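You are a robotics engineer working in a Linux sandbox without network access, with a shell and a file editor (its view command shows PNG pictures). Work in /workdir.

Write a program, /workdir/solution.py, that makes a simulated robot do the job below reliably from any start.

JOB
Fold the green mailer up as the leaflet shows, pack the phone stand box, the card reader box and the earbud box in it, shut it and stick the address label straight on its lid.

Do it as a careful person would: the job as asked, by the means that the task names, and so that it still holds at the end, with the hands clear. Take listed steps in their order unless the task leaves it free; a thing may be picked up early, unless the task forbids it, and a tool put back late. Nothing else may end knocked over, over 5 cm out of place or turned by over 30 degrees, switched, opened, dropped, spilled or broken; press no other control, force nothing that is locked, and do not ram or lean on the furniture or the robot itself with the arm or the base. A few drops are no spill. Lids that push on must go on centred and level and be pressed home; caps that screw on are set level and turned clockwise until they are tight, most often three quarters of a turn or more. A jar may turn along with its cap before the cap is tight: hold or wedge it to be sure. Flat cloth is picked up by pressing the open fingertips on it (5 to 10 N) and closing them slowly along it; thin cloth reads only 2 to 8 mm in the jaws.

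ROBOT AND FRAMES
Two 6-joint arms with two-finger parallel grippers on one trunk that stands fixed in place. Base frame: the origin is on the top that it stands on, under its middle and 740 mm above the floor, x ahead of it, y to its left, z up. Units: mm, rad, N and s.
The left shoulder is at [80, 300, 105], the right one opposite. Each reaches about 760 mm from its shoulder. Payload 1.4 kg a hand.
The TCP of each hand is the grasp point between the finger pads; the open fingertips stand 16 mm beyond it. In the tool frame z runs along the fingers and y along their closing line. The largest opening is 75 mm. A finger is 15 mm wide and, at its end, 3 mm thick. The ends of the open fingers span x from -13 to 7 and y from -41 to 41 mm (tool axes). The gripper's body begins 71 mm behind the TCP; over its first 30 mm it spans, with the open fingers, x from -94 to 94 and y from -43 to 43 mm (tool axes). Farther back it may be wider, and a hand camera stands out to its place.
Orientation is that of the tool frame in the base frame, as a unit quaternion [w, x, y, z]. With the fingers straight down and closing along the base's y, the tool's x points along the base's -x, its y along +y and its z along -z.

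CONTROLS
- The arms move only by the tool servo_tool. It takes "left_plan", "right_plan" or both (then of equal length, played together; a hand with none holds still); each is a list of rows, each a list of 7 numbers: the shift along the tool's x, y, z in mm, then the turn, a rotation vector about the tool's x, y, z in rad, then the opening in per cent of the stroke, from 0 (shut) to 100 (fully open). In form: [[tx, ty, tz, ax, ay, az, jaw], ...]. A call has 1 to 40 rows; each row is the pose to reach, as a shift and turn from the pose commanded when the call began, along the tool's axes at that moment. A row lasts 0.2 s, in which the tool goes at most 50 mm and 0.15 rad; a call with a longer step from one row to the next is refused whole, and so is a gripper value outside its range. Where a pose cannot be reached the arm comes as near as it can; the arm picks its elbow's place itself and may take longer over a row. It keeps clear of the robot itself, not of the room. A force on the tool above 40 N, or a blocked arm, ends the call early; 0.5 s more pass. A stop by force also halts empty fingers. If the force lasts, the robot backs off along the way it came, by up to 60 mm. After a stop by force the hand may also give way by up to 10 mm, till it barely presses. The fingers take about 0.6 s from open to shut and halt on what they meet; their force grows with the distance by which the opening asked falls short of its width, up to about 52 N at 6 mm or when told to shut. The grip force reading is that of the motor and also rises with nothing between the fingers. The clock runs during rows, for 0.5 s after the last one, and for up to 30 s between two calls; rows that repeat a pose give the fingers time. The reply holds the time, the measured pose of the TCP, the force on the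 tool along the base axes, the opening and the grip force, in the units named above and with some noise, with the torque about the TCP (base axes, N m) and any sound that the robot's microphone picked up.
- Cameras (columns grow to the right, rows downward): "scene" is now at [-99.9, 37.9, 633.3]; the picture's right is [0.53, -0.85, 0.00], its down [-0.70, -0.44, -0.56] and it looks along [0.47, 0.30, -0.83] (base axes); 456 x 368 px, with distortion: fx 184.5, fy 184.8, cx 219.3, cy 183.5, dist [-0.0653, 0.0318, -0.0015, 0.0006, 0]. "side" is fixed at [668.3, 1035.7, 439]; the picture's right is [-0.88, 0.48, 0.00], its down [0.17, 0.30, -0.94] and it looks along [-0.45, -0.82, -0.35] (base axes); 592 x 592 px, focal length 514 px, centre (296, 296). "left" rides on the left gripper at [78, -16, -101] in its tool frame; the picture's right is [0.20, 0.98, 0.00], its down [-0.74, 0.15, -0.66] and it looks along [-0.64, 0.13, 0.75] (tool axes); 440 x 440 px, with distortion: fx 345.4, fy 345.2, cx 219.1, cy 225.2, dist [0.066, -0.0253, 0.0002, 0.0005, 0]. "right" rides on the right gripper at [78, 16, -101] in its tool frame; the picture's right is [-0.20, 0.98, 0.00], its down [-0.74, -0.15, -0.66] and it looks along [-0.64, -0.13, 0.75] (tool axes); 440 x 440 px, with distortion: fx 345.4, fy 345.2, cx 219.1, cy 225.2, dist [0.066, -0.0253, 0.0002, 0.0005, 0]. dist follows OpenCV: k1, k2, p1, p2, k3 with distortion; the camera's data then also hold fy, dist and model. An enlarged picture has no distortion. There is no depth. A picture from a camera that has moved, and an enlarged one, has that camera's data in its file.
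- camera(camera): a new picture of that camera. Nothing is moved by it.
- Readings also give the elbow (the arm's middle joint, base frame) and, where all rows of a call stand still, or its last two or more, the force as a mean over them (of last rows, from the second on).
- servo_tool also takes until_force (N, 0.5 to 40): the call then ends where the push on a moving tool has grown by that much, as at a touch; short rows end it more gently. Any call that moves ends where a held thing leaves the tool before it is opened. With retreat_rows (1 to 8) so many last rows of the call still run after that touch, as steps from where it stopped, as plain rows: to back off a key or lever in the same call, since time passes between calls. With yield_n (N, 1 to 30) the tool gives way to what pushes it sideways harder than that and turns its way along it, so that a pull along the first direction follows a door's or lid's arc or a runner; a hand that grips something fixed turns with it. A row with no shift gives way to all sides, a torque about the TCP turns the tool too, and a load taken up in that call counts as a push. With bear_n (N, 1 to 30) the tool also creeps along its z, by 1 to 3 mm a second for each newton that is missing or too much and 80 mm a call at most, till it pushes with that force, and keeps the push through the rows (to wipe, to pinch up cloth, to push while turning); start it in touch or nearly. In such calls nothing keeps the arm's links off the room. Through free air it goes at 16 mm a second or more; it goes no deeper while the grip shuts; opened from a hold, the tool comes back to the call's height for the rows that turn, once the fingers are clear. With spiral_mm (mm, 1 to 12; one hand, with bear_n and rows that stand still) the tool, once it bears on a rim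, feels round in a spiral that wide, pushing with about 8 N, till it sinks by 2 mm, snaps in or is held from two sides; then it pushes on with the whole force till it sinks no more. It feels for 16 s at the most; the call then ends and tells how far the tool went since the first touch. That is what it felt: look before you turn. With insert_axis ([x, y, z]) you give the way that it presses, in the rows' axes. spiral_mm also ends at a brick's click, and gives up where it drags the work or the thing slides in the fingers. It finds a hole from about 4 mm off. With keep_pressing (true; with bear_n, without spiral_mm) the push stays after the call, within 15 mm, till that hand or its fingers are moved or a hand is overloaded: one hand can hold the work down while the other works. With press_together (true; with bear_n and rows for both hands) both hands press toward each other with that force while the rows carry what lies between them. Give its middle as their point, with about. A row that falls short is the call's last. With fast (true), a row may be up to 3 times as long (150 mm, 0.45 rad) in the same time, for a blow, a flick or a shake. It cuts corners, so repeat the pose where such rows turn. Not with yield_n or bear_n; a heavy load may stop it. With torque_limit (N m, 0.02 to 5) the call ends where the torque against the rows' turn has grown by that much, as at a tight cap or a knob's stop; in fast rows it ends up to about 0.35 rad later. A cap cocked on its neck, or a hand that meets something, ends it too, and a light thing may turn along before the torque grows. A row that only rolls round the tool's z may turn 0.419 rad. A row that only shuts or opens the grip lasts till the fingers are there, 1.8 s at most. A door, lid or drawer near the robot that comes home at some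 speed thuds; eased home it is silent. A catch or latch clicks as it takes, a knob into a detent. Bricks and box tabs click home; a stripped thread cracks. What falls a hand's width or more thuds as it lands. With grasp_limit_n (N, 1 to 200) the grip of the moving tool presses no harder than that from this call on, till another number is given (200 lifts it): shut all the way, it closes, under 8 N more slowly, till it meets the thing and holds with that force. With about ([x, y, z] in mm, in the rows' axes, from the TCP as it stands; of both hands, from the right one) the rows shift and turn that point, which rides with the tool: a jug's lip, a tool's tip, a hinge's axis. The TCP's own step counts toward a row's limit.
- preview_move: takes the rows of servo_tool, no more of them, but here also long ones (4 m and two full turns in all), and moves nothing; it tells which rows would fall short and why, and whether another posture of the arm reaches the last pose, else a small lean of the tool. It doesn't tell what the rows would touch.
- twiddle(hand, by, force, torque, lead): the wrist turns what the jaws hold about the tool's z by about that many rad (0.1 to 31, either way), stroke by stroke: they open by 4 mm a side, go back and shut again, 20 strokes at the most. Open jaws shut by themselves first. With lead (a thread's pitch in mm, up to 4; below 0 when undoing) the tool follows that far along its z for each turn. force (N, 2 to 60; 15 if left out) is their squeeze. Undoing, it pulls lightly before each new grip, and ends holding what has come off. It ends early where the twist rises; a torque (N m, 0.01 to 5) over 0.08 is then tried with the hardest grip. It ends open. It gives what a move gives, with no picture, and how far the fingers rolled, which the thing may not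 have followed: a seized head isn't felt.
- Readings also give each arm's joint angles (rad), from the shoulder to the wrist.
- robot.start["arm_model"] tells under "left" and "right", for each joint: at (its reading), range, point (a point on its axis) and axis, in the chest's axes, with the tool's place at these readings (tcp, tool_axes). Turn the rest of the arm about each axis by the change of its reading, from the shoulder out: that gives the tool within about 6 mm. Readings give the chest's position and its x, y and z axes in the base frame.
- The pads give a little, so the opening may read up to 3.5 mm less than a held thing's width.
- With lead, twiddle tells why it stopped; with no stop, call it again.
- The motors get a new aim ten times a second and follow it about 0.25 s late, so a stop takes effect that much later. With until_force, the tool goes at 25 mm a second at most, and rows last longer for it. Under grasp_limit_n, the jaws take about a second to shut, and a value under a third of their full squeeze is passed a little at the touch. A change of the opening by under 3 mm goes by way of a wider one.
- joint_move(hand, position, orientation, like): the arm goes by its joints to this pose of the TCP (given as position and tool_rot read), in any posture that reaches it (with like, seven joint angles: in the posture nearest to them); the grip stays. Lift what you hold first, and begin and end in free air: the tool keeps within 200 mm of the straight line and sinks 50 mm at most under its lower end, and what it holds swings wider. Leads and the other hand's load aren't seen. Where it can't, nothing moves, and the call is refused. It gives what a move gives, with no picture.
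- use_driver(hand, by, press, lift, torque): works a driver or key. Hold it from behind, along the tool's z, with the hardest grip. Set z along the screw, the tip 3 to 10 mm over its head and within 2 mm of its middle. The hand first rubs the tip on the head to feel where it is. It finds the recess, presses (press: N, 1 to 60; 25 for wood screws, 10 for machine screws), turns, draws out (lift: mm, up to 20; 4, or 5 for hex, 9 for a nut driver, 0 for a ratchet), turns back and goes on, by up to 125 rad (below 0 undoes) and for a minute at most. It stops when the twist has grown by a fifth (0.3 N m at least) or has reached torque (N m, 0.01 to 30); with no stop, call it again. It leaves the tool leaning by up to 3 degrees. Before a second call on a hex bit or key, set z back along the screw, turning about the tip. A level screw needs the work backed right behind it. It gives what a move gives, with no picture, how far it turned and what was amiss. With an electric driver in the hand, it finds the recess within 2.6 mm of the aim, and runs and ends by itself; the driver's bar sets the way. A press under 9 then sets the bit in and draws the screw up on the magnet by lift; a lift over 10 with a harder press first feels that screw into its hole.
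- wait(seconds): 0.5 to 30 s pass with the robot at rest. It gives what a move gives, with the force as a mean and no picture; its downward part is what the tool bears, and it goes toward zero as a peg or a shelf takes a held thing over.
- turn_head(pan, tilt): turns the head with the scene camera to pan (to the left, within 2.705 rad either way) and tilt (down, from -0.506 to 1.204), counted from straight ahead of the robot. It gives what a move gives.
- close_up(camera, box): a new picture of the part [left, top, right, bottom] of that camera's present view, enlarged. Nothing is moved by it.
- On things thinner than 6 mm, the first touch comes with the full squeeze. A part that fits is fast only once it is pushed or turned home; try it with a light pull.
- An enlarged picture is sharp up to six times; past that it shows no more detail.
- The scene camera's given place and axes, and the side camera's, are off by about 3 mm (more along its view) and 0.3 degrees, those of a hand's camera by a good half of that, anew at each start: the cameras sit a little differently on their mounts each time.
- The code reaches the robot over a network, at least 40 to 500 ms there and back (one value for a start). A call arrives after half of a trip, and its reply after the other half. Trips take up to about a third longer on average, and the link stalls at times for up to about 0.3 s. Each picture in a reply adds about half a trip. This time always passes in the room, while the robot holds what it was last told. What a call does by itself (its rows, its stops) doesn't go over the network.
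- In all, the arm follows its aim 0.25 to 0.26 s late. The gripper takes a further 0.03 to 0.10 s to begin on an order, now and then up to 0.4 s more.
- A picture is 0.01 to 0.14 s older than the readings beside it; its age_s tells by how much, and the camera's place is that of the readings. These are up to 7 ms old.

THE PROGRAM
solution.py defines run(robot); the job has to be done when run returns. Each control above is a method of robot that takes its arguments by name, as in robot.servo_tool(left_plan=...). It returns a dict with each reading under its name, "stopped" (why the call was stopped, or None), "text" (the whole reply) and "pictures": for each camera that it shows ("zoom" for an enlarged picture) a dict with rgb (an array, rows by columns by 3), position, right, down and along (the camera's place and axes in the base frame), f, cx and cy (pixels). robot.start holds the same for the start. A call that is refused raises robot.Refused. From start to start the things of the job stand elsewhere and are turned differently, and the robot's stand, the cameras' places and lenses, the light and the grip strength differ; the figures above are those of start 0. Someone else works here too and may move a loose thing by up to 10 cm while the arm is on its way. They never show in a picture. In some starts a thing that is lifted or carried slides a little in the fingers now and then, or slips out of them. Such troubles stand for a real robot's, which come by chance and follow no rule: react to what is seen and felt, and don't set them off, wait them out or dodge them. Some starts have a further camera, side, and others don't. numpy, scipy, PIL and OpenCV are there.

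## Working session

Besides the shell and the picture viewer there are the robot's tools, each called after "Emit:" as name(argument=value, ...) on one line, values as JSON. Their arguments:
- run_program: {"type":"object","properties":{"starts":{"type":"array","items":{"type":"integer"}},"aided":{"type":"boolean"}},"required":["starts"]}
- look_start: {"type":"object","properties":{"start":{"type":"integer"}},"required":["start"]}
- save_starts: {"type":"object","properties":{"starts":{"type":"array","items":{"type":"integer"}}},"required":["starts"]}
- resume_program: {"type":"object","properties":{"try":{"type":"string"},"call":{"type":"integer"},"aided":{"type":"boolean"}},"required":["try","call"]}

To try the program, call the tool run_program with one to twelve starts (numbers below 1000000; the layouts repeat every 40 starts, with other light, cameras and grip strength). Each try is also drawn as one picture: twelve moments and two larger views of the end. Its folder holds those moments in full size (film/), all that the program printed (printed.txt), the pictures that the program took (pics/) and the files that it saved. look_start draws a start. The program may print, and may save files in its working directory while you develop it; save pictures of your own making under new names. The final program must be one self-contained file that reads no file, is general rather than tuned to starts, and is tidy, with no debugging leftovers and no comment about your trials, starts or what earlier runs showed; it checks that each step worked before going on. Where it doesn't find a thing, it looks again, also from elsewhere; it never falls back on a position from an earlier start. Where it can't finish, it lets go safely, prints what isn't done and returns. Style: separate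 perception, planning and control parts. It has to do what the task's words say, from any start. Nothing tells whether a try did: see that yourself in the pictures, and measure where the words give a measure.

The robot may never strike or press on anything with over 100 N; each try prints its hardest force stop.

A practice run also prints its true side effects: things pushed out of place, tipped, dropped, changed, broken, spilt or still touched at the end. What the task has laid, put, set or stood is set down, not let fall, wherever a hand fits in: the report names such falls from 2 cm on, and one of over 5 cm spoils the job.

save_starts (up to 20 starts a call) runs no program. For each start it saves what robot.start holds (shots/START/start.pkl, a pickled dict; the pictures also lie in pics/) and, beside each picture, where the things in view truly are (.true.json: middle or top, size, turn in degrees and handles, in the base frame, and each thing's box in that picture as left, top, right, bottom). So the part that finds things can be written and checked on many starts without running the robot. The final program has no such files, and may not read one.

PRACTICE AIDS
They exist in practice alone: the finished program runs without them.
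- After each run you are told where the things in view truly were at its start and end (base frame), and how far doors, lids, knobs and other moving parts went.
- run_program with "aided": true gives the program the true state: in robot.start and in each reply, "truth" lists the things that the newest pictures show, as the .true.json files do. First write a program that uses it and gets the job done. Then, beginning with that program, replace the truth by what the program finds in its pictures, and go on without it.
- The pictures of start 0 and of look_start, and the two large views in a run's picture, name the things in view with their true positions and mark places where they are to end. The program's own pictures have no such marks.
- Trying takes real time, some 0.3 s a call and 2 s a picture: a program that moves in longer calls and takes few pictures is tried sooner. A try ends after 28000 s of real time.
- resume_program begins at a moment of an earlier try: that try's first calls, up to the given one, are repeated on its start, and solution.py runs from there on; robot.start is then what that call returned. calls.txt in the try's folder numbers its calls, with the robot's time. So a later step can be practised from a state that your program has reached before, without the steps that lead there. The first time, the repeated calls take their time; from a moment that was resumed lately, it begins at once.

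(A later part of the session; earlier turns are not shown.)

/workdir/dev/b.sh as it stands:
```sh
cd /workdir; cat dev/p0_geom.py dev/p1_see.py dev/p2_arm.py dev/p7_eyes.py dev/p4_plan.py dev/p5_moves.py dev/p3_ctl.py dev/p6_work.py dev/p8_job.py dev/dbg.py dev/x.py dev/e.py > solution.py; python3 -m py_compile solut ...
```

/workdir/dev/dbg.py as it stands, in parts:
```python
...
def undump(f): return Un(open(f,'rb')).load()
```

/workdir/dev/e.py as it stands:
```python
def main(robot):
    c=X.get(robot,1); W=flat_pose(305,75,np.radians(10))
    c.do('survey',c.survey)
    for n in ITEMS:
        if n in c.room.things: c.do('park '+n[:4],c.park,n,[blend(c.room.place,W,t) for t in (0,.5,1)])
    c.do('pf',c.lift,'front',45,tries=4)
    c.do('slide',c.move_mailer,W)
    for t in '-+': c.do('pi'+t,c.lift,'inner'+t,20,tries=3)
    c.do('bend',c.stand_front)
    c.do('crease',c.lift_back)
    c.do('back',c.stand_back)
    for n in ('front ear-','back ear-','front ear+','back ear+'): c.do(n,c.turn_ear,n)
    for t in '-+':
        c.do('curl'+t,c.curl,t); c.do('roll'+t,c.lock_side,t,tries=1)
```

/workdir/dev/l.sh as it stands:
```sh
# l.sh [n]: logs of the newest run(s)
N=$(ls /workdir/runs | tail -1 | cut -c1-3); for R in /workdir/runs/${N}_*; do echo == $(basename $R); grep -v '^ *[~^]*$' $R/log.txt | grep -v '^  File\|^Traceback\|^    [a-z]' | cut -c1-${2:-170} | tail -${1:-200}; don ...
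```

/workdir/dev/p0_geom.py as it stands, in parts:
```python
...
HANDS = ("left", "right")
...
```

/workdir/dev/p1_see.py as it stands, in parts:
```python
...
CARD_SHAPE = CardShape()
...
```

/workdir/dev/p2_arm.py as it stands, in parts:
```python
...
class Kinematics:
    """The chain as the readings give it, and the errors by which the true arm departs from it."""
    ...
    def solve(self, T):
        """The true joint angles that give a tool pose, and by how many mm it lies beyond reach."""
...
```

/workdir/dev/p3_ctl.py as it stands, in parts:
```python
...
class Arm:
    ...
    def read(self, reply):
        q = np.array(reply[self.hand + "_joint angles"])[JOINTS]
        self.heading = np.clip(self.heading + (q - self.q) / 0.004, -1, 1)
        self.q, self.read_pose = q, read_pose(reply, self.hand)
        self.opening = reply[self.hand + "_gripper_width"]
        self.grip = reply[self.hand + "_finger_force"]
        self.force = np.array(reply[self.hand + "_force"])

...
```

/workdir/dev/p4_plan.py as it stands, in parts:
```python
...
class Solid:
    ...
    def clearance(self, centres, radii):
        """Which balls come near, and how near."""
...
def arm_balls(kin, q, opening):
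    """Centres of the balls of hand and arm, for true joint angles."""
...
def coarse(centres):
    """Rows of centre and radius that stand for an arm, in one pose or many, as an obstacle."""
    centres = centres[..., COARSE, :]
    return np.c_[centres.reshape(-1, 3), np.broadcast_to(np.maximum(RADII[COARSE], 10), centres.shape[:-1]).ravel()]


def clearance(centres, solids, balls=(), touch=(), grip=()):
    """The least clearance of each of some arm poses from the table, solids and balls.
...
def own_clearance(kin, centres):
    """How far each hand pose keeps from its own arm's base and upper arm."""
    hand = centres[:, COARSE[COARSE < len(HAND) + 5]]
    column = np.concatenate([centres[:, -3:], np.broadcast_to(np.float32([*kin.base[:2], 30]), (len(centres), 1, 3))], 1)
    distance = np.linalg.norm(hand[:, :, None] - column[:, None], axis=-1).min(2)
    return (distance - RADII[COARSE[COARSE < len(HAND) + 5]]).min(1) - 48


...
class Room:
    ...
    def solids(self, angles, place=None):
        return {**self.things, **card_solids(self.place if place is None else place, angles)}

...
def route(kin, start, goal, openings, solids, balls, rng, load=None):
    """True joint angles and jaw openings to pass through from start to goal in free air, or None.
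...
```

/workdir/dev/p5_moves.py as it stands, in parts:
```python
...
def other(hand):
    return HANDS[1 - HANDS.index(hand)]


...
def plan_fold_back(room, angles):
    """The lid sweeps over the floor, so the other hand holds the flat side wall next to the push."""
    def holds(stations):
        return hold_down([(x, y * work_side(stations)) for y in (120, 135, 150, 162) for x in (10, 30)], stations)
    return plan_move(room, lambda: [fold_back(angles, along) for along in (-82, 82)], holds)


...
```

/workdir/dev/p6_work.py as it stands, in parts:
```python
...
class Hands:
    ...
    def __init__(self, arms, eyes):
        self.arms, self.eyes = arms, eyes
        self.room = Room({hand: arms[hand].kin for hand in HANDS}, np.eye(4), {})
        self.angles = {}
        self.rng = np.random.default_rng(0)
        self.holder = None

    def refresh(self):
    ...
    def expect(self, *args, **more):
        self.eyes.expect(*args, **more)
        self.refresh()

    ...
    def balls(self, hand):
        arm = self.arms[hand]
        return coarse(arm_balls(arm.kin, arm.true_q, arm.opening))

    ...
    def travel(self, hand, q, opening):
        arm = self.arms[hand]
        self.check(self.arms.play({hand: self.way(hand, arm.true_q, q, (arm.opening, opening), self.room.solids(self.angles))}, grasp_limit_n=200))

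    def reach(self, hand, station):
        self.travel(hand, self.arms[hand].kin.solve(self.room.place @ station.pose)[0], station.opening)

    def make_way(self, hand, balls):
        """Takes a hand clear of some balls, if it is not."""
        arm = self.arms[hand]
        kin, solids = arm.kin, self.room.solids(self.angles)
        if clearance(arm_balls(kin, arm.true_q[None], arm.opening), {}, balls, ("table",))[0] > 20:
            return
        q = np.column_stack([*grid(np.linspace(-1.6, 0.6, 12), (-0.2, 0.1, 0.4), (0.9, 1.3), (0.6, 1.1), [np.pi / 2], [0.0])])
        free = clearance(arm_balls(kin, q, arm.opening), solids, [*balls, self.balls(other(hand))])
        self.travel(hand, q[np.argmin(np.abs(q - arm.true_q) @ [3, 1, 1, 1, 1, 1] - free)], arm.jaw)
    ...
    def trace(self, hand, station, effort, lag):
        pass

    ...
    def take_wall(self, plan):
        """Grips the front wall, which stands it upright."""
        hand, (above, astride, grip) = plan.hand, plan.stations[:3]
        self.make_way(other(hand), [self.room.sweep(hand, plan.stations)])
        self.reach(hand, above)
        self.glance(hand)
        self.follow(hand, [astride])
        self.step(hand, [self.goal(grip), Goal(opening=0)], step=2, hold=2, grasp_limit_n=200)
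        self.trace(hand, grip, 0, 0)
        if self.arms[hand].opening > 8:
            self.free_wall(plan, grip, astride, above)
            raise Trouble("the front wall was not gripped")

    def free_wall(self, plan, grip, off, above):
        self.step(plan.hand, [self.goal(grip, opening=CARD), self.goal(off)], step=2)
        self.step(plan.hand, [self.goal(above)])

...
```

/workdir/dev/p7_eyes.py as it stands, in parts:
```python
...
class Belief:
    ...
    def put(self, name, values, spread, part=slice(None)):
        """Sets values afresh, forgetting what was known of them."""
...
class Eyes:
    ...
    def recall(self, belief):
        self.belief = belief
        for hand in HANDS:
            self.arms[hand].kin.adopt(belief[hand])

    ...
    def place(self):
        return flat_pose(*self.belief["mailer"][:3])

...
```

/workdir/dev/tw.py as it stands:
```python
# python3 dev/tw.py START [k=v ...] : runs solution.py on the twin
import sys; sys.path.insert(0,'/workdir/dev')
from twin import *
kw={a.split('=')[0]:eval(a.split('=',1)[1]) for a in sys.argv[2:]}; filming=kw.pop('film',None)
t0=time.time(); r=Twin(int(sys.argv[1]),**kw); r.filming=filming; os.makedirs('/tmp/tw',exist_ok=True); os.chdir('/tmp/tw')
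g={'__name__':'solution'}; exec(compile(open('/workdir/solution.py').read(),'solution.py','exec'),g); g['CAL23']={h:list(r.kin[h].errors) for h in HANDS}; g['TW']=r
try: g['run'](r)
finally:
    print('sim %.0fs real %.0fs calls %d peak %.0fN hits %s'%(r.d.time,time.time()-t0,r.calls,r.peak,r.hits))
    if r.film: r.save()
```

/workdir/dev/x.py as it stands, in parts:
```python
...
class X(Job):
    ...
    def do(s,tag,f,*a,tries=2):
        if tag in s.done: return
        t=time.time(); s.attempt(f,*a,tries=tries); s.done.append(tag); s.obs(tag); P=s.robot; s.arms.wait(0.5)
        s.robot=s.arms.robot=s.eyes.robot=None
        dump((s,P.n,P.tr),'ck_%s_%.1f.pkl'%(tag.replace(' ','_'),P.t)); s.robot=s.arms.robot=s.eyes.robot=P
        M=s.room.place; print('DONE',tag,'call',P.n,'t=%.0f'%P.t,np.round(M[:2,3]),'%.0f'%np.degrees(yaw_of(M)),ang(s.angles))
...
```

```bash
cd /workdir; python3 - <<'E'
s=open('dev/e.py').read()
s=s.replace("    c.do('survey',c.survey)\n","""    if 'TW' in globals():
        c.eyes.belief.put('mailer',np.r_[305,75,.17,np.zeros(len(CARD_SHAPE.creases))],np.full(3+len(CARD_SHAPE.creases),.01)); c.expect({'front':50,'inner+':22,'inner-':22})
        for h in HANDS: c.eyes.belief.put(h,0*Kinematics.SPREAD,Kinematics.SPREAD*.01)
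        c.eyes.recall(c.eyes.belief); c.done+=['survey','pf','slide','pi+','pi-']
    c.do('survey',c.survey)
""")
open('dev/e.py','w').write(s)
E
sh dev/b.sh; export MALLOC_TRIM_THRESHOLD_=1000000000 MALLOC_MMAP_THRESHOLD_=1000000000; (timeout 900 python3 dev/tw.py 18 "angles={'front':50,'inner+':22,'inner-':22}" "place=flat_pose(305,75,.17)" items=False errors=False > /tmp/tw.out 2>&1 &) ; sleep 150; cat /tmp/tw.out; cut -c1-170 /tmp/tw/log.txt | tail -70
```

```text
AttributeError("'XE' object has no attribute 'ground'")
sim 79s real 39s calls 24 peak 28N hits {}
PLAN left 0.3 b0 d90 -> b0 d90 
  astride [86  0 22] e [0 0 0] f0 l0.0 w66.4 g0 [0 1 0] M[0 0] y0 t0 
  grip [51  2 34] e [-11   2   6] f0 l0.0 w2.7 g52 [-8 -2 18] M[-12   0] y0 t0 front=88
  over [41 -1 25] e [ 3 -1 12] f0 l0.0 w2.9 g52 [ 2  0 18] M[ 9 -1] y-1 t5 front=150 back=5
  over [41  3 21] e [3 3 8] f0 l0.0 w3.3 g52 [ 3  0 19] M[7 2] y-1 t2 front=151 back=2
  upright [68  3 32] e [7 3 4] f0 l0.0 w2.8 g52 [10  1 10] M[7 2] y0 t0 front=92
DONE bend call 14 t=28 [304.  76.] 10 front=87 inner+=23 inner-=23
PLAN right 2.6 b90 d42 -> b90 d42 hold [-82.  49.]b-38 d40
  astride [ 61 -50  28] e [0 0 0] f0 l0.0 w30.0 g0 [-2  0 -1] M[0 0] y0 t0 
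  grip [ 62 -50  28] e [0 0 0] f0 l0.0 w2.9 g52 [-6  0  3] M[0 0] y-0 t0 front=90
  feel -0.1
  up [-99 -49 127] e [-166    1  100] f0 l0.0 w2.9 g52 [ 2  5 -1] M[-67   0] y-1 t95 front=78 back=94
  up [-99 -49 127] e [-166    1  100] f0 l0.0 w2.9 g52 [ 1 -1 -1] M[-67   0] y-1 t94 front=79 back=94
  down [  5 -51 115] e [-62  -1  87] f0 l0.0 w2.9 g52 [-1 -1 -1] M[-20  -1] y-1 t48 front=78 back=47
  down [ 61 -49  29] e [0 1 1] f0 l0.0 w2.9 g52 [ 2 -4 -1] M[0 0] y-0 t0 front=90 back=43
DONE crease call 33 t=75 [303.  76.] 9 front=87 back=43 inner+=23 inner-=23
PLAN right 2.4 b30 d19 -> b16 d25 hold [  10. -163.]b-1 d77
stand_back: no free way for the left hand
Traceback (most recent call last):
  File "solution.py", line 1824, in reach
    self.travel(hand, self.arms[hand].kin.solve(self.room.place @ station.pose)[0], station.opening)
    ~~~~~~~~~~~^^^^^^^^^^^^^^^^^^^^^^^^^^^^^^^^^^^^^^^^^^^^^^^^^^^^^^^^^^^^^^^^^^^^^^^^^^^^^^^^^^^^^
  File "solution.py", line 1821, in travel
    self.check(self.arms.play({hand: self.way(hand, arm.true_q, q, (arm.opening, opening), self.room.solids(self.angles))}, grasp_limit_n=200))
                                     ~~~~~~~~^^^^^^^^^^^^^^^^^^^^^^^^^^^^^^^^^^^^^^^^^^^^^^^^^^^^^^^^^^^^^^^^^^^^^^^^^^^^
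  File "solution.py", line 1816, in way
    raise Trouble(f"no free way for the {hand} hand")
solution.Trouble: no free way for the left hand

During handling of the above exception, another exception occurred:

Traceback (most recent call last):
  File "solution.py", line 2290, in do
    t=time.time(); s.attempt(f,*a,tries=tries); s.done.append(tag); s.obs(tag); P=s.robot; s.arms.wait(0.5)
                   ~~~~~~~~~^^^^^^^^^^^^^^^^^^
  File "solution.py", line 2099, in attempt
    self.look_round()
    ~~~~~~~~~~~~~~~^^
  File "solution.py", line 2111, in look_round
    self.eyes.ground.add(view)
    ^^^^^^^^^^^^^^^^
AttributeError: 'XE' object has no attribute 'ground'
```

```bash
cd /workdir; cat dev/dbg.py | cut -c1-220; ls /tmp/tw/ck_* | tail -3; cat > dev/t31.py <<'E'
from lib2 import *
c,n,tr=undump(sorted(glob.glob('/tmp/tw/ck_crease*'),key=os.path.getmtime)[-1])
p=plan_fold_back(c.room,c.angles); print(p.hand,p.cost)
h=other(p.hand); K=c.arms[h].kin; q=K.solve(c.room.place@p.holder[-1].pose)[0]
for hh in HANDS: print(hh,np.round(c.arms[hh].true_q,2),np.round(c.arms[hh].tip))
print(np.round(q,2)); S=c.room.solids(c.angles)
for qq in (c.arms[h].true_q,q):
    C=arm_balls(K,qq[None],0); print(clearance(C,S),clearance(C,{},[c.balls(p.hand)]),own_clearance(K,C))
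print(route(K,c.arms[h].true_q,q,(0,0),S,[c.balls(p.hand)],c.rng))
print(route(K,c.arms[h].true_q,q,(0,0),S,[],c.rng))
E
cd dev; python3 t31.py
```

```text
import pickle, json, glob, time
np.set_printoptions(precision=2, suppress=True, linewidth=200)
def draw(view,camera,poses,k=1):
    im=(255*(view.rgb[:,:,::-1]/255.)**0.7).astype(np.uint8).copy()
    if k!=1: im=cv2.resize(im,None,fx=k,fy=k,interpolation=cv2.INTER_CUBIC)
    for n,T in poses.items():
        z=CARD if apply(inv(T),camera[:3,3])[2]>1.5 else 0
        for a,b in PANELS[n].cuts:
            P=np.linspace([*a,z],[*b,z],max(2,int(np.linalg.norm(a-b)/2))); P=apply(T,P)
            hid=CARD_SHAPE.hides(poses,camera[:3,3],P,np.array([n]*len(P)))
            for (u,v),hd in zip((view.project(P,camera)+0.5)*k-0.5,hid):
                if not hd and 0<=u<im.shape[1]-1 and 0<=v<im.shape[0]-1: im[int(round(v)),int(round(u))]=(0,0,255)
    return im
def true_place(truth):
    T={t['name'].replace('green mailer ',''):t for t in truth}; m=T['green mailer']
    ref={'front wall':(HALF_X,0),'back wall':(-HALF_X,0),'left outer wall':(0,-HALF_Y),'right outer wall':(0,HALF_Y)}
    A=[(0,0)];B=[m['centre'][:2]]
    for k,v in ref.items():
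        if k in T: A.append(v);B.append(T[k]['pivot'][:2])
    y0=np.radians(m['yaw']-90); A=np.array(A,float);B=np.array(B,float)
    if len(A)>2:
        a=A-A.mean(0);b=B-B.mean(0); y=np.arctan2((a[:,0]*b[:,1]-a[:,1]*b[:,0]).sum(),(a*b).sum()); y0+=np.clip(wrap(y-y0),-.009,.009)
    R=rot(EZ*y0); t=B.mean(0)-R[:2,:2]@A.mean(0); return pose(R,[*t,0])
def montage(ims,cols,f='/workdir/m.png'):
    H=max(i.shape[0] for i in ims); W=max(i.shape[1] for i in ims)
    out=np.zeros((H*((len(ims)+cols-1)//cols),W*min(cols,len(ims)),3),np.uint8)
    for i,im in enumerate(ims): out[i//cols*H:i//cols*H+im.shape[0],i%cols*W:i%cols*W+im.shape[1]]=im
    cv2.imwrite(f,out)
class Pk(pickle.Pickler):
    def persistent_id(s,o): return o.__name__ if isinstance(o,type) and globals().get(o.__name__) is o and o.__module__==Pk.__module__ else None
class Un(pickle.Unpickler):
    def persistent_load(s,n): return globals()[n]
def dump(o,f):
    with open(f,'wb') as h: Pk(h).dump(o)
def undump(f): return Un(open(f,'rb')).load()
/tmp/tw/ck_slide_240.5.pkl
/tmp/tw/ck_survey_42.8.pkl
/tmp/tw/ck_survey_47.8.pkl
right 2.377011659227759
left [ 0.6  -0.2   1.3   0.6   1.57  0.  ] [396.  69. 452.]
right [ 0.61  0.4   1.58  0.71  0.83 -0.95] [372.  37.  84.]
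[ 1.08  0.95  0.84  1.28  1.79 -0.65]
[25.] [25.] [246.55]
[13.85] [-6.85] [198.02]
None
[(array([ 1.08,  0.95,  0.84,  1.28,  1.79, -0.65]), 0)]
```

```bash
cd /workdir; python3 - <<'E'
p='dev/p6_work.py'; s=open(p).read()
s=s.replace('''    def reach(self, hand, station):
        self.travel(hand, self.arms[hand].kin.solve(self.room.place @ station.pose)[0], station.opening)
''','''    def reach(self, hand, station):
        """Goes to a station; an idle hand that bars the way is taken out of it."""
        arm = self.arms[hand]
        q = arm.kin.solve(self.room.place @ station.pose)[0]
        if not self.busy(other(hand)):
            self.make_way(other(hand), [coarse(arm_balls(arm.kin, np.linspace(arm.true_q, q, 6), arm.opening)) + [0, 0, 0, 15]])
        self.travel(hand, q, station.opening)

    def busy(self, hand):
        return hand in (self.holder, self.carrier)
''')
s=s.replace("        self.holder = None\n","        self.holder = self.carrier = None\n",1)
s=s.replace('''        self.trace(hand, grip, 0, 0)
        if self.arms''','''        self.trace(hand, grip, 0, 0)
        self.carrier = hand
        if self.arms''')
s=s.replace('''    def free_wall(self, plan, grip, off, above):
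''','''    def free_wall(self, plan, grip, off, above):
        self.carrier = None
''')
open(p,'w').write(s)
s=open('dev/e.py').read()
s=s.replace("c.eyes.recall(c.eyes.belief);","c.eyes.recall(c.eyes.belief); c.look_round=c.look;")
open('dev/e.py','w').write(s)
E
sh dev/b.sh; export MALLOC_TRIM_THRESHOLD_=1000000000 MALLOC_MMAP_THRESHOLD_=1000000000; sed -i 's/ c.look_round=c.look;/ X.look_round=X.look;/' dev/e.py; sh dev/b.sh; (timeout 1500 python3 dev/tw.py 18 "angles={'front':50,'inner+':22,'inner-':22}" "place=flat_pose(305,75,.17)" items=False errors=False > /tmp/tw.out 2>&1 &) ; sleep 3
```

```text
(no output)
```

Emit:
run_program(starts=[18,30,23], aided=true)

```text
start 18: the program ran to its end; ended at 439 s after 259 calls; force stops 1, the hardest at 40 N; side effects: order on the floor; picture: runs/044_start18/film.png
truly, at the start (base frame, mm): green mailer middle [271.0, 169.0, 2.0], turned 103.0 degrees; phone stand box middle [226.0, -181.0, 9.0], turned -142.0 degrees; green mailer inside top [267.0, 168.0, 3.0], turned 103.0 degrees; card reader box middle [108.0, -107.0, 9.0], turned -79.0 degrees; earbud box middle [344.0, -295.0, 10.0], turned -116.0 degrees; address label middle [263.0, 490.0, 75.0], turned 51.0 degrees; green mailer right front ear middle [332.0, 314.0, 2.0], turned to -0.0 degrees (shut 90.0, open 0.0); green mailer front wall middle [362.0, 190.0, 2.0], turned to 0.0 degrees (shut 90.0, open 0.0); green mailer right outer wall middle [240.0, 301.0, 2.0], turned to 0.0 degrees (shut 90.0, open 0.0); green mailer right wall top middle [232.0, 336.0, 2.0], turned to 0.0 degrees (shut 90.0, open 0.0); green mailer right inner wall middle [224.0, 371.0, 2.0], turned to 0.0 degrees (shut 90.0, open 0.0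); green mailer left front ear middle [391.0, 66.0, 2.0], turned to -0.0 degrees (shut 90.0, open 0.0); green mailer right back ear middle [152.0, 272.0, 2.0], turned to 0.0 degrees (shut 90.0, open 0.0); label feeder middle [235.0, 514.0, 38.0], turned 51.0 degrees; green mailer back wall middle [179.0, 147.0, 2.0], turned to -0.0 degrees (shut 90.0, open 0.0); green mailer left inner wall middle [319.0, -33.0, 2.0], turned to 0.0 degrees (shut 90.0, open 0.0)
truly, at the end (base frame, mm): green mailer middle [373.0, 28.0, -711.0], turned 83.0 degrees; phone stand box middle [124.0, -471.0, 9.0], turned 180.0 degrees; green mailer inside top [377.0, 28.0, -713.0], turned 83.0 degrees; card reader box middle [75.0, 543.0, 9.0], turned 46.0 degrees; earbud box middle [344.0, -295.0, 10.0], turned -116.0 degrees; address label middle [263.0, 490.0, 75.0], turned 51.0 degrees
truly, parts that move: green mailer right front ear turns from 90 (shut) to 0 (open) degrees: -0 at the start, -0 to 0.8 on the way, 0.5 at the end; green mailer front wall turns from 90 (shut) to 0 (open) degrees: 0 at the start, -0.2 to 88.3 on the way, 87.1 at the end; green mailer right outer wall turns from 90 (shut) to 0 (open) degrees: 0 at the start, 0 to 1.2 on the way, 0.1 at the end; green mailer right wall top turns from 90 (shut) to 0 (open) degrees: 0 at the start, -0.1 to 0 on the way, -0.1 at the end; green mailer right inner wall turns from 90 (shut) to 0 (open) degrees: 0 at the start, 0 to 0 on the way, -0 at the end; green mailer left front ear turns from 90 (shut) to 0 (open) degrees: -0 at the start, -0 to 1.3 on the way, 0.7 at the end; green mailer right back ear turns from 90 (shut) to 0 (open) degrees: 0 at the start, 0 to 0.4 on the way, 0.4 at the end; green mailer back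 wall turns from 90 (shut) to 0 (open) degrees: -0 at the start, -1.2 to 0.5 on the way, 0.2 at the end
Trouble('the inner- flap did not stay up')

start 30: the program ran to its end; ended at 526 s after 222 calls; force stops 0; side effects: order front is still touched; order back is still touched; picture: runs/044_start30/film.png
truly, at the start (base frame, mm): green mailer middle [259.0, 227.0, 2.0], turned 102.0 degrees; phone stand box middle [158.0, -229.0, 9.0], turned 93.0 degrees; green mailer inside top [255.0, 227.0, 3.0], turned 102.0 degrees; card reader box middle [60.0, -160.0, 9.0], turned -119.0 degrees; earbud box middle [145.0, -20.0, 10.0], turned -34.0 degrees; address label middle [61.0, 491.0, 75.0], turned 93.0 degrees; green mailer front wall middle [351.0, 247.0, 2.0], turned to 0.0 degrees (shut 90.0, open 0.0); green mailer right front ear middle [323.0, 371.0, 2.0], turned to -0.0 degrees (shut 90.0, open 0.0); green mailer left front ear middle [376.0, 122.0, 2.0], turned to -0.0 degrees (shut 90.0, open 0.0); green mailer right outer wall middle [230.0, 360.0, 2.0], turned to 0.0 degrees (shut 90.0, open 0.0); green mailer right wall top middle [223.0, 395.0, 2.0], turned to 0.0 degrees (shut 90.0, open 0.0); green mailer right inner wall middle [216.0, 430.0, 2.0], turned to 0.0 degrees (shut 90.0, open 0.0); green mailer left outer wall middle [287.0, 94.0, 2.0], turned to 0.0 degrees (shut 90.0, open 0.0); green mailer back wall middle [167.0, 208.0, 2.0], turned to -0.0 degrees (shut 90.0, open 0.0); green mailer left wall top middle [295.0, 59.0, 2.0], turned to 0.0 degrees (shut 90.0, open 0.0); green mailer right back ear middle [142.0, 333.0, 2.0], turned to 0.0 degrees (shut 90.0, open 0.0)
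truly, at the end (base frame, mm): green mailer middle [288.0, 94.0, 2.0], turned 98.0 degrees; phone stand box middle [158.0, -229.0, 9.0], turned 93.0 degrees; green mailer inside top [284.0, 94.0, 3.0], turned 98.0 degrees; card reader box middle [297.0, -350.0, 9.0], turned 180.0 degrees; earbud box middle [175.0, 621.0, 10.0], turned -1.0 degrees; address label middle [61.0, 491.0, 75.0], turned 93.0 degrees; green mailer back wall middle [195.0, 82.0, 2.0], turned to -0.0 degrees (shut 90.0, open 0.0); green mailer front wall middle [349.0, 103.0, 34.0], turned to 90.0 degrees (shut 90.0, open 0.0); green mailer left front ear middle [377.0, -20.0, 33.0], turned to -24.1 degrees (shut 90.0, open 0.0); green mailer right back ear middle [179.0, 208.0, 2.0], turned to 0.5 degrees (shut 90.0, open 0.0); green mailer left outer wall middle [307.0, -40.0, 2.0], turned to 0.1 degrees (shut 90.0, open 0.0); green mailer lid middle [103.0, 69.0, 2.0], turned to 0.1 degrees (shut 90.0, open 0.0); green mailer right lid wing middle [87.0, 184.0, 2.0], turned to 0.4 degrees (shut 90.0, open 0.0); green mailer right outer wall middle [270.0, 229.0, 2.0], turned to 0.1 degrees (shut 90.0, open 0.0); green mailer left wall top middle [311.0, -76.0, 2.0], turned to -0.6 degrees (shut 90.0, open 0.0); green mailer right wall top middle [265.0, 265.0, 2.0], turned to -1.1 degrees (shut 90.0, open 0.0)
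truly, parts that move: green mailer front wall turns from 90 (shut) to 0 (open) degrees: 0 at the start, 0 to 152.4 on the way, 90 at the end; green mailer right front ear turns from 90 (shut) to 0 (open) degrees: -0 at the start, -45.2 to -0 on the way, -24.1 at the end; green mailer left front ear turns from 90 (shut) to 0 (open) degrees: -0 at the start, -45.2 to -0 on the way, -24.1 at the end; green mailer right outer wall turns from 90 (shut) to 0 (open) degrees: 0 at the start, -0.9 to 0.6 on the way, 0.1 at the end; green mailer right wall top turns from 90 (shut) to 0 (open) degrees: 0 at the start, -4.5 to 1.3 on the way, -1.1 at the end; green mailer right inner wall turns from 90 (shut) to 0 (open) degrees: 0 at the start, -0.1 to 45.4 on the way, 16.1 at the end; green mailer left outer wall turns from 90 (shut) to 0 (open) degrees: 0 at the start, -0.1 to 0.7 on the way, 0.1 at the end; green mailer back wall turns from 90 (shut) to 0 (open) degrees: -0 at the start, -0.6 to 3.8 on the way, -0 at the end
Trouble("left hand out of reach, approached as far as the arm can: row 2 (row 2: the arm would meet

start 23: the program ran to its end; ended at 395 s after 199 calls; force stops 0; side effects: order front is still touched; picture: runs/044_start23/film.png
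truly, at the start (base frame, mm): green mailer middle [259.0, 95.0, 2.0], turned 86.0 degrees; phone stand box middle [284.0, -264.0, 9.0], turned 64.0 degrees; green mailer inside top [255.0, 95.0, 3.0], turned 86.0 degrees; card reader box middle [3.0, -109.0, 9.0], turned 95.0 degrees; earbud box middle [328.0, -152.0, 10.0], turned -24.0 degrees; address label middle [266.0, 519.0, 75.0], turned 106.0 degrees; green mailer right front ear middle [360.0, 216.0, 2.0], turned to -0.0 degrees (shut 90.0, open 0.0); green mailer right inner wall middle [272.0, 301.0, 2.0], turned to 0.0 degrees (shut 90.0, open 0.0); green mailer right wall top middle [270.0, 266.0, 2.0], turned to 0.0 degrees (shut 90.0, open 0.0); green mailer right outer wall middle [268.0, 230.0, 2.0], turned to 0.0 degrees (shut 90.0, open 0.0); green mailer front wall middle [352.0, 89.0, 2.0], turned to 0.0 degrees (shut 90.0, open 0.0); green mailer right back ear middle [175.0, 228.0, 2.0], turned to 0.0 degrees (shut 90.0, open 0.0); green mailer left inner wall middle [246.0, -112.0, 2.0], turned to 0.0 degrees (shut 90.0, open 0.0); label feeder middle [230.0, 509.0, 38.0], turned 106.0 degrees; green mailer left front ear middle [343.0, -38.0, 2.0], turned to -0.0 degrees (shut 90.0, open 0.0); green mailer left wall top middle [248.0, -77.0, 2.0], turned to 0.0 degrees (shut 90.0, open 0.0)
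truly, at the end (base frame, mm): green mailer middle [311.0, 81.0, 2.0], turned 101.0 degrees; phone stand box middle [324.0, -373.0, 9.0], turned 0.0 degrees; green mailer inside top [307.0, 80.0, 3.0], turned 101.0 degrees; card reader box middle [3.0, -109.0, 9.0], turned 95.0 degrees; earbud box middle [250.0, -472.0, 10.0], turned 0.0 degrees; address label middle [266.0, 519.0, 75.0], turned 106.0 degrees; green mailer back wall middle [218.0, 62.0, 2.0], turned to 0.0 degrees (shut 90.0, open 0.0); green mailer front wall middle [371.0, 93.0, 34.0], turned to 90.3 degrees (shut 90.0, open 0.0); green mailer left front ear middle [407.0, -27.0, 33.0], turned to -26.5 degrees (shut 90.0, open 0.0); green mailer right back ear middle [195.0, 188.0, 2.0], turned to 0.2 degrees (shut 90.0, open 0.0); green mailer lid middle [128.0, 44.0, 2.0], turned to -0.0 degrees (shut 90.0, open 0.0); green mailer left outer wall middle [337.0, -53.0, 2.0], turned to 0.4 degrees (shut 90.0, open 0.0); green mailer right lid wing middle [104.0, 158.0, 2.0], turned to 0.4 degrees (shut 90.0, open 0.0); green mailer left wall top middle [344.0, -88.0, 2.0], turned to -1.1 degrees (shut 90.0, open 0.0); green mailer right outer wall middle [284.0, 214.0, 2.0], turned to 0.1 degrees (shut 90.0, open 0.0); green mailer right wall top middle [277.0, 249.0, 2.0], turned to -1.1 degrees (shut 90.0, open 0.0)
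truly, parts that move: green mailer right front ear turns from 90 (shut) to 0 (open) degrees: -0 at the start, -49.2 to -0 on the way, -26.6 at the end; green mailer right inner wall turns from 90 (shut) to 0 (open) degrees: 0 at the start, -0.2 to 53.1 on the way, 18.9 at the end; green mailer right wall top turns from 90 (shut) to 0 (open) degrees: 0 at the start, -5.8 to 2.7 on the way, -1.1 at the end; green mailer right outer wall turns from 90 (shut) to 0 (open) degrees: 0 at the start, -1.8 to 0.4 on the way, 0.1 at the end; green mailer front wall turns from 90 (shut) to 0 (open) degrees: 0 at the start, 0 to 153.5 on the way, 90.3 at the end; green mailer right back ear turns from 90 (shut) to 0 (open) degrees: 0 at the start, 0 to 0.2 on the way, 0.2 at the end; green mailer left inner wall turns from 90 (shut) to 0 (open) degrees: 0 at the start, -0.3 to 55.5 on the way, 19.8 at the end; green mailer left front ear turns from 90 (shut) to 0 (open) degrees: -0 at the start, -49.2 to -0 on the way, -26.5 at the end
Trouble("left hand out of reach, approached as far as the arm can: row 6 (row 6: the arm would meet
```

```bash
cd /workdir; sh dev/l.sh 75 150; cat /tmp/tw.out; cut -c1-150 /tmp/tw/log.txt | tail -n +15 | head -70
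```

```text
== 044_start18
PLAN left 0.4 b0 d90 -> b0 d35 
  near [ 94 -26  13] e [ 0  0 -1] f0 l0.0 w73.9 g0 [-1 -1  1] M[2 0] y-0 t0 
  feel 0.6
  down [ 94 -26   3] e [0 0 0] f0 l0.7 w69.2 g0 [ 3 -2  5] M[1 0] y-0 t0 
lift: the front flap did not stay up
PLAN left 0.4 b0 d90 -> b0 d35 
  near [ 95 -26  14] e [1 0 0] f0 l0.0 w74.4 g0 [-3  3 -1] M[3 0] y-0 t0 
  feel 0.3
  down [ 93 -25   3] e [-1  1  0] f0 l3.1 w69.3 g7 [ 3 -2 17] M[4 0] y-0 t0 front=3
  down [ 95 -24   1] e [ 1  2 -2] f0 l-0.1 w63.2 g4 [-1 -2 19] M[3 0] y-0 t0 
  down [ 98 -26   2] e [ 4  0 -1] f0 l1.4 w57.5 g8 [ 4 -3 18] M[3 0] y-0 t0 
  down [ 81 -25  30] e [-13   1  27] f0 l55.8 w57.4 g15 [ 2 -1 16] M[3 0] y-0 t0 front=56
  down [ 96 -25   3] e [2 1 0] f0 l3.7 w58.6 g7 [ 3 -2 22] M[3 0] y-0 t2 front=11
  down [ 82 -24  30] e [-13   2  27] f0 l55.6 w58.6 g11 [ 1 -2 17] M[3 0] y-0 t0 front=61
  down [ 96 -24   3] e [1 2 0] f0 l4.4 w58.8 g9 [ 5 -2 22] M[3 1] y-0 t2 front=12
  down [ 81 -24  29] e [-13   2  26] f0 l55.7 w58.8 g9 [ 1  0 18] M[3 1] y-0 t0 front=61
lift: the front flap did not stay up
PLAN left 0.4 b0 d90 -> b0 d35 
  near [ 94 -27  14] e [ 0 -1  0] f0 l0.0 w74.7 g0 [ 4 -3 -1] M[3 1] y-0 t0 
  feel 0.9
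  down [ 88 -23   3] e [-6  3  0] f0 l3.2 w60.6 g6 [ 3 -3 15] M[4 1] y-0 t0 front=31
  down [ 72 -25  26] e [-22   1  23] f0 l54.3 w51.2 g7 [ 2  1 13] M[-1  0] y-0 t0 front=85
  down [ 75 -23   3] e [-19   3   0] f0 l1.1 w31.4 g2 [ 1 -2 18] M[0 0] y-0 t0 front=61
DONE pf call 147 t=248 [247. 158.] 14 front=44
PLAN left 0.1 b-90 d78 -> b-90 d78 
  astride [84  1 21] e [-5  1 -1] f0 l0.0 w71.4 g0 [-1  0  2] M[2 0] y0 t0 
  grip [46  3 35] e [-15   3   7] f0 l0.0 w3.0 g24 [-2  1 28] M[-17   0] y-1 t0 front=84
  slide [ 70 -55  34] e [  9 -55   6] f0 l0.0 w3.1 g23 [-5 10 20] M[  5 -51] y-3 t0 front=82
PLAN left 0.1 b-90 d78 -> b-90 d78 
  astride [87 -7 18] e [-1 -7 -4] f0 l0.0 w70.2 g0 [0 0 2] M[3 1] y-0 t0 
  grip [59 -7 25] e [-3 -7 -3] f0 l0.0 w2.7 g18 [ 4 -2  5] M[-2  0] y-0 t0 front=87
  slide [75 -8 25] e [13 -8 -3] f0 l0.0 w2.7 g18 [-6  4  3] M[12 -6] y4 t0 front=86
PLAN left 0.1 b-90 d78 -> b-90 d78 
  astride [89  2 22] e [3 2 0] f0 l0.0 w66.3 g0 [-1  1  2] M[2 1] y-0 t0 
  grip [58 -2 34] e [-3 -2  6] f0 l0.0 w2.7 g22 [ 1 -1 15] M[-4 -1] y2 t0 front=88
  slide [60 -1 33] e [-2 -1  5] f0 l0.0 w2.6 g23 [-7  5 16] M[-4 -1] y2 t0 front=85
PLAN left 0.1 b-90 d78 -> b-90 d78 
  astride [89  2 17] e [ 2  2 -5] f0 l0.0 w68.3 g0 [0 1 2] M[2 2] y0 t0 
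move_mailer: stopped in row 14 (left hand): the held thing left the tool; the commanded pose is now the measured one
PLAN left 0.1 b-90 d78 -> b-90 d78 
  SOUND heard: thud
   see left False 0/87 err [-81  52] 15.1
  astride [61  2 29] e [-1  2  1] f0 l0.0 w29.9 g0 [-1  1  1] M[ 73 -63] y-15 t172 
  grip [63  0 27] e [ 2  0 -1] f0 l0.0 w0.2 g45 [-4  5 -1] M[ 73 -63] y-15 t172 
  slide [74 -5 28] e [12 -5  0] f0 l0.0 w0.2 g46 [-5  3  0] M[ 73 -63] y-15 t172 
   see left False 0/87 err [-68  47] 17.0
   see scene False 0/409 err [-68  47] 17.0
DONE slide call 207 t=353 [305.  75.] 10 front=87
PLAN left 1.7 b0 d66 -> b-54 d46 
   see left False 0/42 err [-68  47] 17.0
  near [   5 -208   16] e [1 0 0] f0 l0.0 w74.9 g0 [-1  6 -2] M[ 59 -58] y-17 t172 
  feel 2.3
  down [  -1 -203    2] e [-4  5 -3] f0 l3.0 w2.5 g5 [ 0 -3 14] M[ 59 -58] y-17 t172 
   see left False 0/70 err [-68  47] 17.0
   see scene False 0/165 err [-68  47] 17.0
lift: the inner- flap did not stay up
   see scene False 0/165 err [-68  47] 17.0
PLAN left 1.7 b0 d66 -> b-54 d46 
   see left False 0/38 err [-68  47] 17.0
  near [   3 -210   15] e [ 0 -2  0] f0 l0.0 w74.6 g0 [-1 10  0] M[ 59 -58] y-17 t172 
  feel 2.8
  down [   3 -208    1] e [-1 -1 -3] f0 l3.3 w7.8 g4 [ 0 -5 12] M[ 59 -58] y-17 t172 
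   see left False 0/70 err [-68  47] 17.0
   see scene False 0/174 err [-68  47] 17.0
lift: the inner- flap did not stay up
   see scene False 0/174 err [-68  47] 17.0
PLAN left 1.7 b0 d66 -> b-54 d46 
   see left False 0/37 err [-68  47] 17.0
  near [   3 -209   16] e [-1 -1  0] f0 l0.0 w74.9 g0 [ 0 -1  2] M[ 59 -58] y-17 t172 
  feel 2.1
  down [   1 -203    1] e [-3  5 -4] f0 l2.6 w12.7 g5 [ 0 -3 14] M[ 59 -58] y-17 t172 
   see left False 0/70 err [-68  47] 17.0
   see scene False 0/168 err [-68  47] 17.0
lift: the inner- flap did not stay up
<run_path>.Trouble: the inner- flap did not stay up
== 044_start23
DONE survey call 33 t=63 [257.  94.] -4 
DONE park phon call 52 t=89 [257.  94.] -4 
DONE park card call 53 t=91 [257.  94.] -4 
DONE park earb call 72 t=114 [256.  94.] -4 
PLAN left 0.4 b0 d90 -> b0 d35 
  near [94 24 14] e [-1  0  0] f0 l0.0 w74.8 g0 [ 0 -1 -2] M[3 1] y-0 t0 
  feel 0.3
  down [94 25  3] e [-1  1  0] f0 l3.6 w63.1 g10 [-2  3 13] M[2 1] y-0 t0 front=3
  down [92 25  1] e [-2  1 -2] f0 l0.0 w62.9 g9 [ 3 -1 18] M[2 1] y-0 t0 
  down [94 24  2] e [ 0  0 -1] f0 l1.4 w61.9 g12 [ 4 -2 15] M[2 1] y-0 t0 
  down [78 24 28] e [-16   0  25] f0 l55.0 w60.9 g9 [ 0  0 16] M[2 1] y-0 t0 front=55
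  down [92 25  3] e [-2  1  0] f0 l3.2 w58.5 g9 [ 3 -2 18] M[2 1] y-0 t0 front=21
  down [77 24 28] e [-17   0  25] f0 l55.1 w57.9 g7 [-2  2 16] M[2 1] y-0 t0 front=73
  down [80 26  3] e [-14   2   0] f0 l2.1 w38.2 g3 [-1 -1 17] M[2 1] y-0 t0 front=52
  down [65 25 13] e [-29   1  10] f0 l52.7 w22.1 g14 [-3 -1 21] M[2 1] y-0 t0 front=118
   see left False 0/40 err [45 -2] 0.1
   see scene False 4/194 err [45 -3] 0.1
DONE pf call 98 t=174 [256.  95.] -4 front=102 back=4
PLAN left 0.1 b0 d90 -> b0 d90 
move_mailer: the mailer has moved
PLAN left 0.1 b-90 d78 -> b-90 d78 
  astride [77  0 29] e [-2  0  1] f0 l0.0 w52.0 g0 [-1  0  2] M[3 0] y-0 t0 
  grip [64 -1 29] e [ 3 -1  1] f0 l0.0 w2.1 g54 [ 5 -1  2] M[7 0] y1 t0 front=90
  slide [131  24  29] e [69 24  1] f0 l0.0 w2.1 g54 [-6  3  0] M[75  7] y16 t0 front=89
DONE slide call 125 t=202 [299.  75.] 10 front=65
PLAN right 0.8 b0 d66 -> b-61 d32 
  near [   6 -208   16] e [0 0 0] f0 l0.0 w72.6 g0 [-4 -1  0] M[ 1 -1] y0 t0 
  feel 0.4
  down [   3 -208    5] e [-2 -1  0] f0 l3.7 w68.3 g8 [-1 -2 20] M[ 2 -2] y0 t0 
  down [   3 -207    3] e [-2  1 -3] f0 l-0.1 w68.2 g8 [-1  0 21] M[ 2 -2] y0 t0 
  down [   3 -210    3] e [-3 -3 -3] f0 l1.5 w65.1 g9 [-2 -4 18] M[ 2 -2] y0 t0 
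  down [   1 -193   30] e [-4 14 25] f0 l56.0 w54.9 g8 [ 2 -1 11] M[ 0 -1] y0 t0 inner-=56
DONE pi- call 144 t=238 [297.  75.] 10 front=65 inner-=19
PLAN left 1.1 b0 d66 -> b61 d32 
  near [  6 207  17] e [1 0 1] f0 l0.0 w73.9 g0 [ 1 -2 -2] M[ 1 -2] y-0 t0 
  feel -0.3
  down [ -1 211   4] e [-6  3 -1] f0 l4.3 w61.9 g6 [-2  5 20] M[2 0] y1 t0 inner+=4
  down [  1 208   2] e [-5  0 -3] f0 l0.8 w61.9 g6 [-2  5 24] M[2 0] y1 t0 
  down [ -1 211   3] e [-6  3 -3] f0 l1.3 w58.9 g9 [ 1  4 19] M[2 0] y1 t0 
  down [  5 191  30] e [ -1 -16  24] f0 l54.8 w57.7 g9 [ 2  6 11] M[2 0] y1 t0 top+=3 inner+=53
DONE pi+ call 164 t=274 [299.  77.] 11 front=65 inner+=19 inner-=20
PLAN left 0.2 b0 d90 -> b0 d90 
  astride [78  0 34] e [-1  0  6] f0 l0.0 w52.4 g0 [0 1 1] M[ 1 -1] y-0 t0 
  grip [63 -2 32] e [ 2 -2  4] f0 l0.0 w2.1 g54 [ 4 -4  3] M[ 2 -1] y1 t0 front=90
  over [39 -1 24] e [ 1 -1 10] f0 l0.0 w3.8 g54 [-5  2 15] M[ 2 -3] y1 t2 front=146 fe+=-15 fe-=-15
  over [40 -3 17] e [ 3 -3  3] f0 l0.0 w2.0 g54 [-2 -2  8] M[ 6 -4] y1 t0 front=154 fe+=-49 fe-=-49
  upright [65 -1 31] e [ 3 -1  3] f0 l0.0 w2.0 g54 [-4  4  3] M[ 6 -2] y-0 t0 front=92 fe+=-27 fe-=-27
DONE bend call 180 t=325 [299.  76.] 11 front=90 fe+=-27 inner+=19 fe-=-27 inner-=20
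PLAN right 2.6 b90 d42 -> b90 d42 hold [-82.  49.]b-38 d40
  astride [ 61 -50  30] e [0 0 2] f0 l0.0 w29.7 g0 [0 0 2] M[ 1 -1] y-0 t0 
  grip [ 62 -49  30] e [1 1 2] f0 l0.0 w2.0 g54 [ 1 -1  3] M[ 1 -1] y-0 t0 
lift_back: left hand out of reach, approached as far as the arm can: row 6 (row 6: the arm would meet the robot's body; short by 5.0 mm and 0.0 rad)
PLAN right 2.6 b90 d42 -> b90 d42 hold [-82.  49.]b-38 d40
  astride [ 61 -52  29] e [ 0 -2  1] f0 l0.0 w29.7 g0 [-1  0  2] M[ 2 -2] y-0 t0 
  grip [ 63 -50  28] e [2 0 0] f0 l0.0 w2.3 g54 [-6 -2 -1] M[ 2 -1] y-0 t0 
lift_back: left hand out of reach, approached as far as the arm can: row 6 (row 6: the arm would meet the robot's body; short by 6.0 mm and 0.0 rad)
<run_path>.Trouble: left hand out of reach, approached as far as the arm can: row 6 (row 6: the arm would meet the robot's body; short by 6.0 mm and 0
== 044_start30
DONE survey call 36 t=88 [259. 228.] 12 
DONE park phon call 37 t=89 [259. 228.] 12 
DONE park card call 56 t=120 [259. 228.] 12 
DONE park earb call 76 t=163 [258. 228.] 12 
PLAN left 0.4 b0 d90 -> b0 d35 
  near [ 95 -53  16] e [ 0 -2  2] f0 l0.0 w74.4 g0 [-4  3  0] M[ 0 -1] y-0 t0 
  feel -0.2
  down [ 95 -49   3] e [1 2 0] f0 l4.0 w62.0 g7 [ 2 -3 18] M[ 0 -1] y-0 t0 front=3
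  down [ 94 -49   0] e [ 0  2 -3] f0 l0.2 w62.0 g7 [ 2 -2 21] M[ 0 -1] y-0 t0 
  down [ 97 -49   2] e [ 2  2 -1] f0 l1.8 w59.7 g10 [ 4 -2 18] M[ 0 -1] y-0 t0 front=2
  down [ 80 -48  29] e [-14   3  26] f0 l55.4 w59.7 g10 [-3 -2 20] M[ 0 -1] y-0 t0 front=56
  down [ 97 -50   5] e [3 1 2] f0 l4.2 w58.1 g7 [ 4 -2 19] M[ 3 -1] y1 t0 front=18
  down [ 82 -48  30] e [-12   3  27] f0 l55.6 w58.2 g10 [-4 -1 20] M[ 3 -1] y1 t0 front=69
  down [ 85 -49   3] e [-10   2   0] f0 l2.5 w38.4 g6 [ 2 -2 18] M[ 4 -1] y1 t0 front=52
  down [ 68 -49  12] e [-26   2   9] f0 l53.0 w19.7 g14 [-2  0 22] M[ 4 -1] y-0 t0 front=121
   see left False 0/44 err [43  7] 1.0
   see scene False 5/111 err [43  7] 1.0
DONE pf call 102 t=229 [258. 228.] 12 front=102 back=4
PLAN left 0.1 b-90 d78 -> b-90 d78 
move_mailer: the mailer has moved
PLAN left 0.1 b-90 d78 -> b-90 d78 
   see left False 55/132 err [-2  0] 0.4
  astride [76  1 29] e [-2  1  1] f0 l0.0 w49.9 g0 [ 0 -1  2] M[ 2 -1] y-0 t0 
  grip [63 -2 29] e [ 2 -2  1] f0 l0.0 w2.7 g20 [ 4 -1  1] M[ 5 -1] y-0 t0 front=90
  slide [ 103 -170   27] e [  41 -170   -1] f0 l0.0 w2.7 g19 [-4  6  1] M[  44 -167] y-3 t0 front=90
DONE slide call 128 t=280 [297.  76.] 9 front=66
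PLAN right 0.8 b0 d66 -> b-61 d32 
  near [   5 -207   16] e [0 0 0] f0 l0.0 w74.9 g0 [2 1 1] M[-1  0] y-0 t0 
  feel 0.9
  down [   3 -208    4] e [-2  0 -1] f0 l3.9 w64.7 g12 [-3 -2 20] M[ 0 -4] y-0 t0 inner-=3
  down [   5 -205    3] e [-1  3 -3] f0 l-0.1 w64.6 g10 [-3 -3 22] M[ 0 -4] y-0 t0 
  down [   3 -207    3] e [-3  0 -2] f0 l1.9 w63.3 g12 [-1 -2 21] M[ 0 -4] y-0 t0 
  down [   3 -191   32] e [-2 16 26] f0 l56.8 w50.3 g9 [-1 -7 12] M[-1 -3] y-0 t0 inner-=56
DONE pi- call 147 t=325 [290.  86.] 10 front=66 inner-=26
PLAN left 1.3 b0 d66 -> b61 d32 
  near [  6 208  16] e [0 0 0] f0 l0.0 w74.9 g0 [-2 -1 -1] M[ 0 -1] y0 t0 
  feel -0.2
lift: left hand out of reach, approached as far as the arm can: row 1 (row 1: the arm would meet the robot's body; short by 6.0 mm and 0.035 rad)
PLAN left 0.9 b0 d74 -> b68 d42 
  near [  6 207  15] e [0 0 0] f0 l0.0 w74.9 g0 [-3  1 -2] M[ 0 -1] y-1 t0 
  feel 1.0
  down [  1 209   5] e [-5  1  1] f0 l4.1 w62.6 g7 [-1  2 17] M[0 1] y0 t0 inner+=4
  down [  2 207   4] e [-4 -1 -1] f0 l0.5 w62.6 g8 [ 1  3 20] M[0 1] y0 t0 
  down [  2 211   4] e [-4  3  0] f0 l1.4 w58.7 g12 [-2  4 19] M[0 1] y0 t0 inner+=2
  down [  1 198  27] e [ -4 -10  22] f0 l46.5 w58.1 g10 [ 2  3 12] M[0 1] y0 t0 inner+=45
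DONE pi+ call 181 t=396 [290.  89.] 10 front=66 inner+=16 inner-=26
PLAN left 0.2 b0 d90 -> b0 d90 
  astride [69 -1 27] e [-9 -1 -1] f0 l0.0 w50.7 g0 [1 1 2] M[0 0] y1 t0 
  grip [56 -3 25] e [-5 -3 -3] f0 l0.0 w1.8 g57 [0 2 0] M[-7  0] y-1 t0 front=89
  over [34  1 20] e [-4  1  6] f0 l0.0 w3.3 g58 [-6  6 21] M[-9  0] y-1 t3 front=147 back=3 fe+=-16 fe-=-16
  over [39  0 13] e [1 0 0] f0 l0.0 w2.1 g57 [-2  2  7] M[-4 -2] y-0 t0 front=152 fe+=-45 fe-=-45
  upright [62  2 25] e [ 1  2 -3] f0 l0.0 w2.1 g58 [-3  3  2] M[0 3] y-1 t0 front=91 fe+=-24 fe-=-24
DONE bend call 196 t=443 [286.  91.] 9 front=90 fe+=-24 inner+=16 fe-=-24 inner-=26
PLAN right 2.7 b90 d42 -> b90 d42 hold [-82.  49.]b-38 d40
  astride [ 62 -49  29] e [0 1 1] f0 l0.0 w30.3 g0 [ 0 -1  2] M[-1  0] y0 t0 
  grip [ 64 -49  30] e [3 1 2] f0 l0.0 w2.1 g57 [-1 -1  4] M[0 0] y0 t0 
  feel 1.8
lift_back: left hand out of reach, approached as far as the arm can: row 2 (row 2: the arm would meet the robot's body; short by 6.0 mm and 0.035 rad)
PLAN right 2.7 b90 d42 -> b90 d42 hold [-82.  49.]b-38 d40
  astride [ 60 -50  28] e [-1  0  0] f0 l0.0 w29.7 g0 [ 0 -1  3] M[5 0] y1 t0 
  grip [ 65 -48  29] e [3 2 1] f0 l0.0 w2.2 g57 [-6 -2  0] M[1 1] y-0 t0 
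  feel -1.3
lift_back: left hand out of reach, approached as far as the arm can: row 2 (row 2: the arm would meet the robot's body; short by 11.0 mm and 0.052 rad
<run_path>.Trouble: left hand out of reach, approached as far as the arm can: row 2 (row 2: the arm would meet the robot's body; short by 11.0 mm and 
Trouble('no free way for the right hand')
sim 98s real 39s calls 34 peak 28N hits {}
  down [ 61 -49  29] e [0 1 1] f0 l0.0 w2.9 g52 [ 0 -2  0] M[0 1] y-0 t0 front=90 back=44
DONE crease call 34 t=75 [303.  76.] 9 front=87 back=44 inner+=22 inner-=23
PLAN right 2.4 b30 d19 -> b16 d25 hold [  10. -163.]b-0 d77
  feel -0.3
stand_back: no free way for the right hand
PLAN right 2.4 b30 d19 -> b16 d25 hold [  10. -163.]b2 d77
  feel 0.2
stand_back: no free way for the right hand
Traceback (most recent call last):
  File "solution.py", line 1829, in reach
    self.travel(hand, q, station.opening)
    ~~~~~~~~~~~^^^^^^^^^^^^^^^^^^^^^^^^^^
  File "solution.py", line 1821, in travel
    self.check(self.arms.play({hand: self.way(hand, arm.true_q, q, (arm.opening, opening), self.room.solids(self.angles))}, grasp_limit_n=200))
                                     ~~~~~~~~^^^^^^^^^^^^^^^^^^^^^^^^^^^^^^^^^^^^^^^^^^^^^^^^^^^^^^^^^^^^^^^^^^^^^^^^^^^^
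  File "solution.py", line 1816, in way
    raise Trouble(f"no free way for the {hand} hand")
solution.Trouble: no free way for the right hand
```

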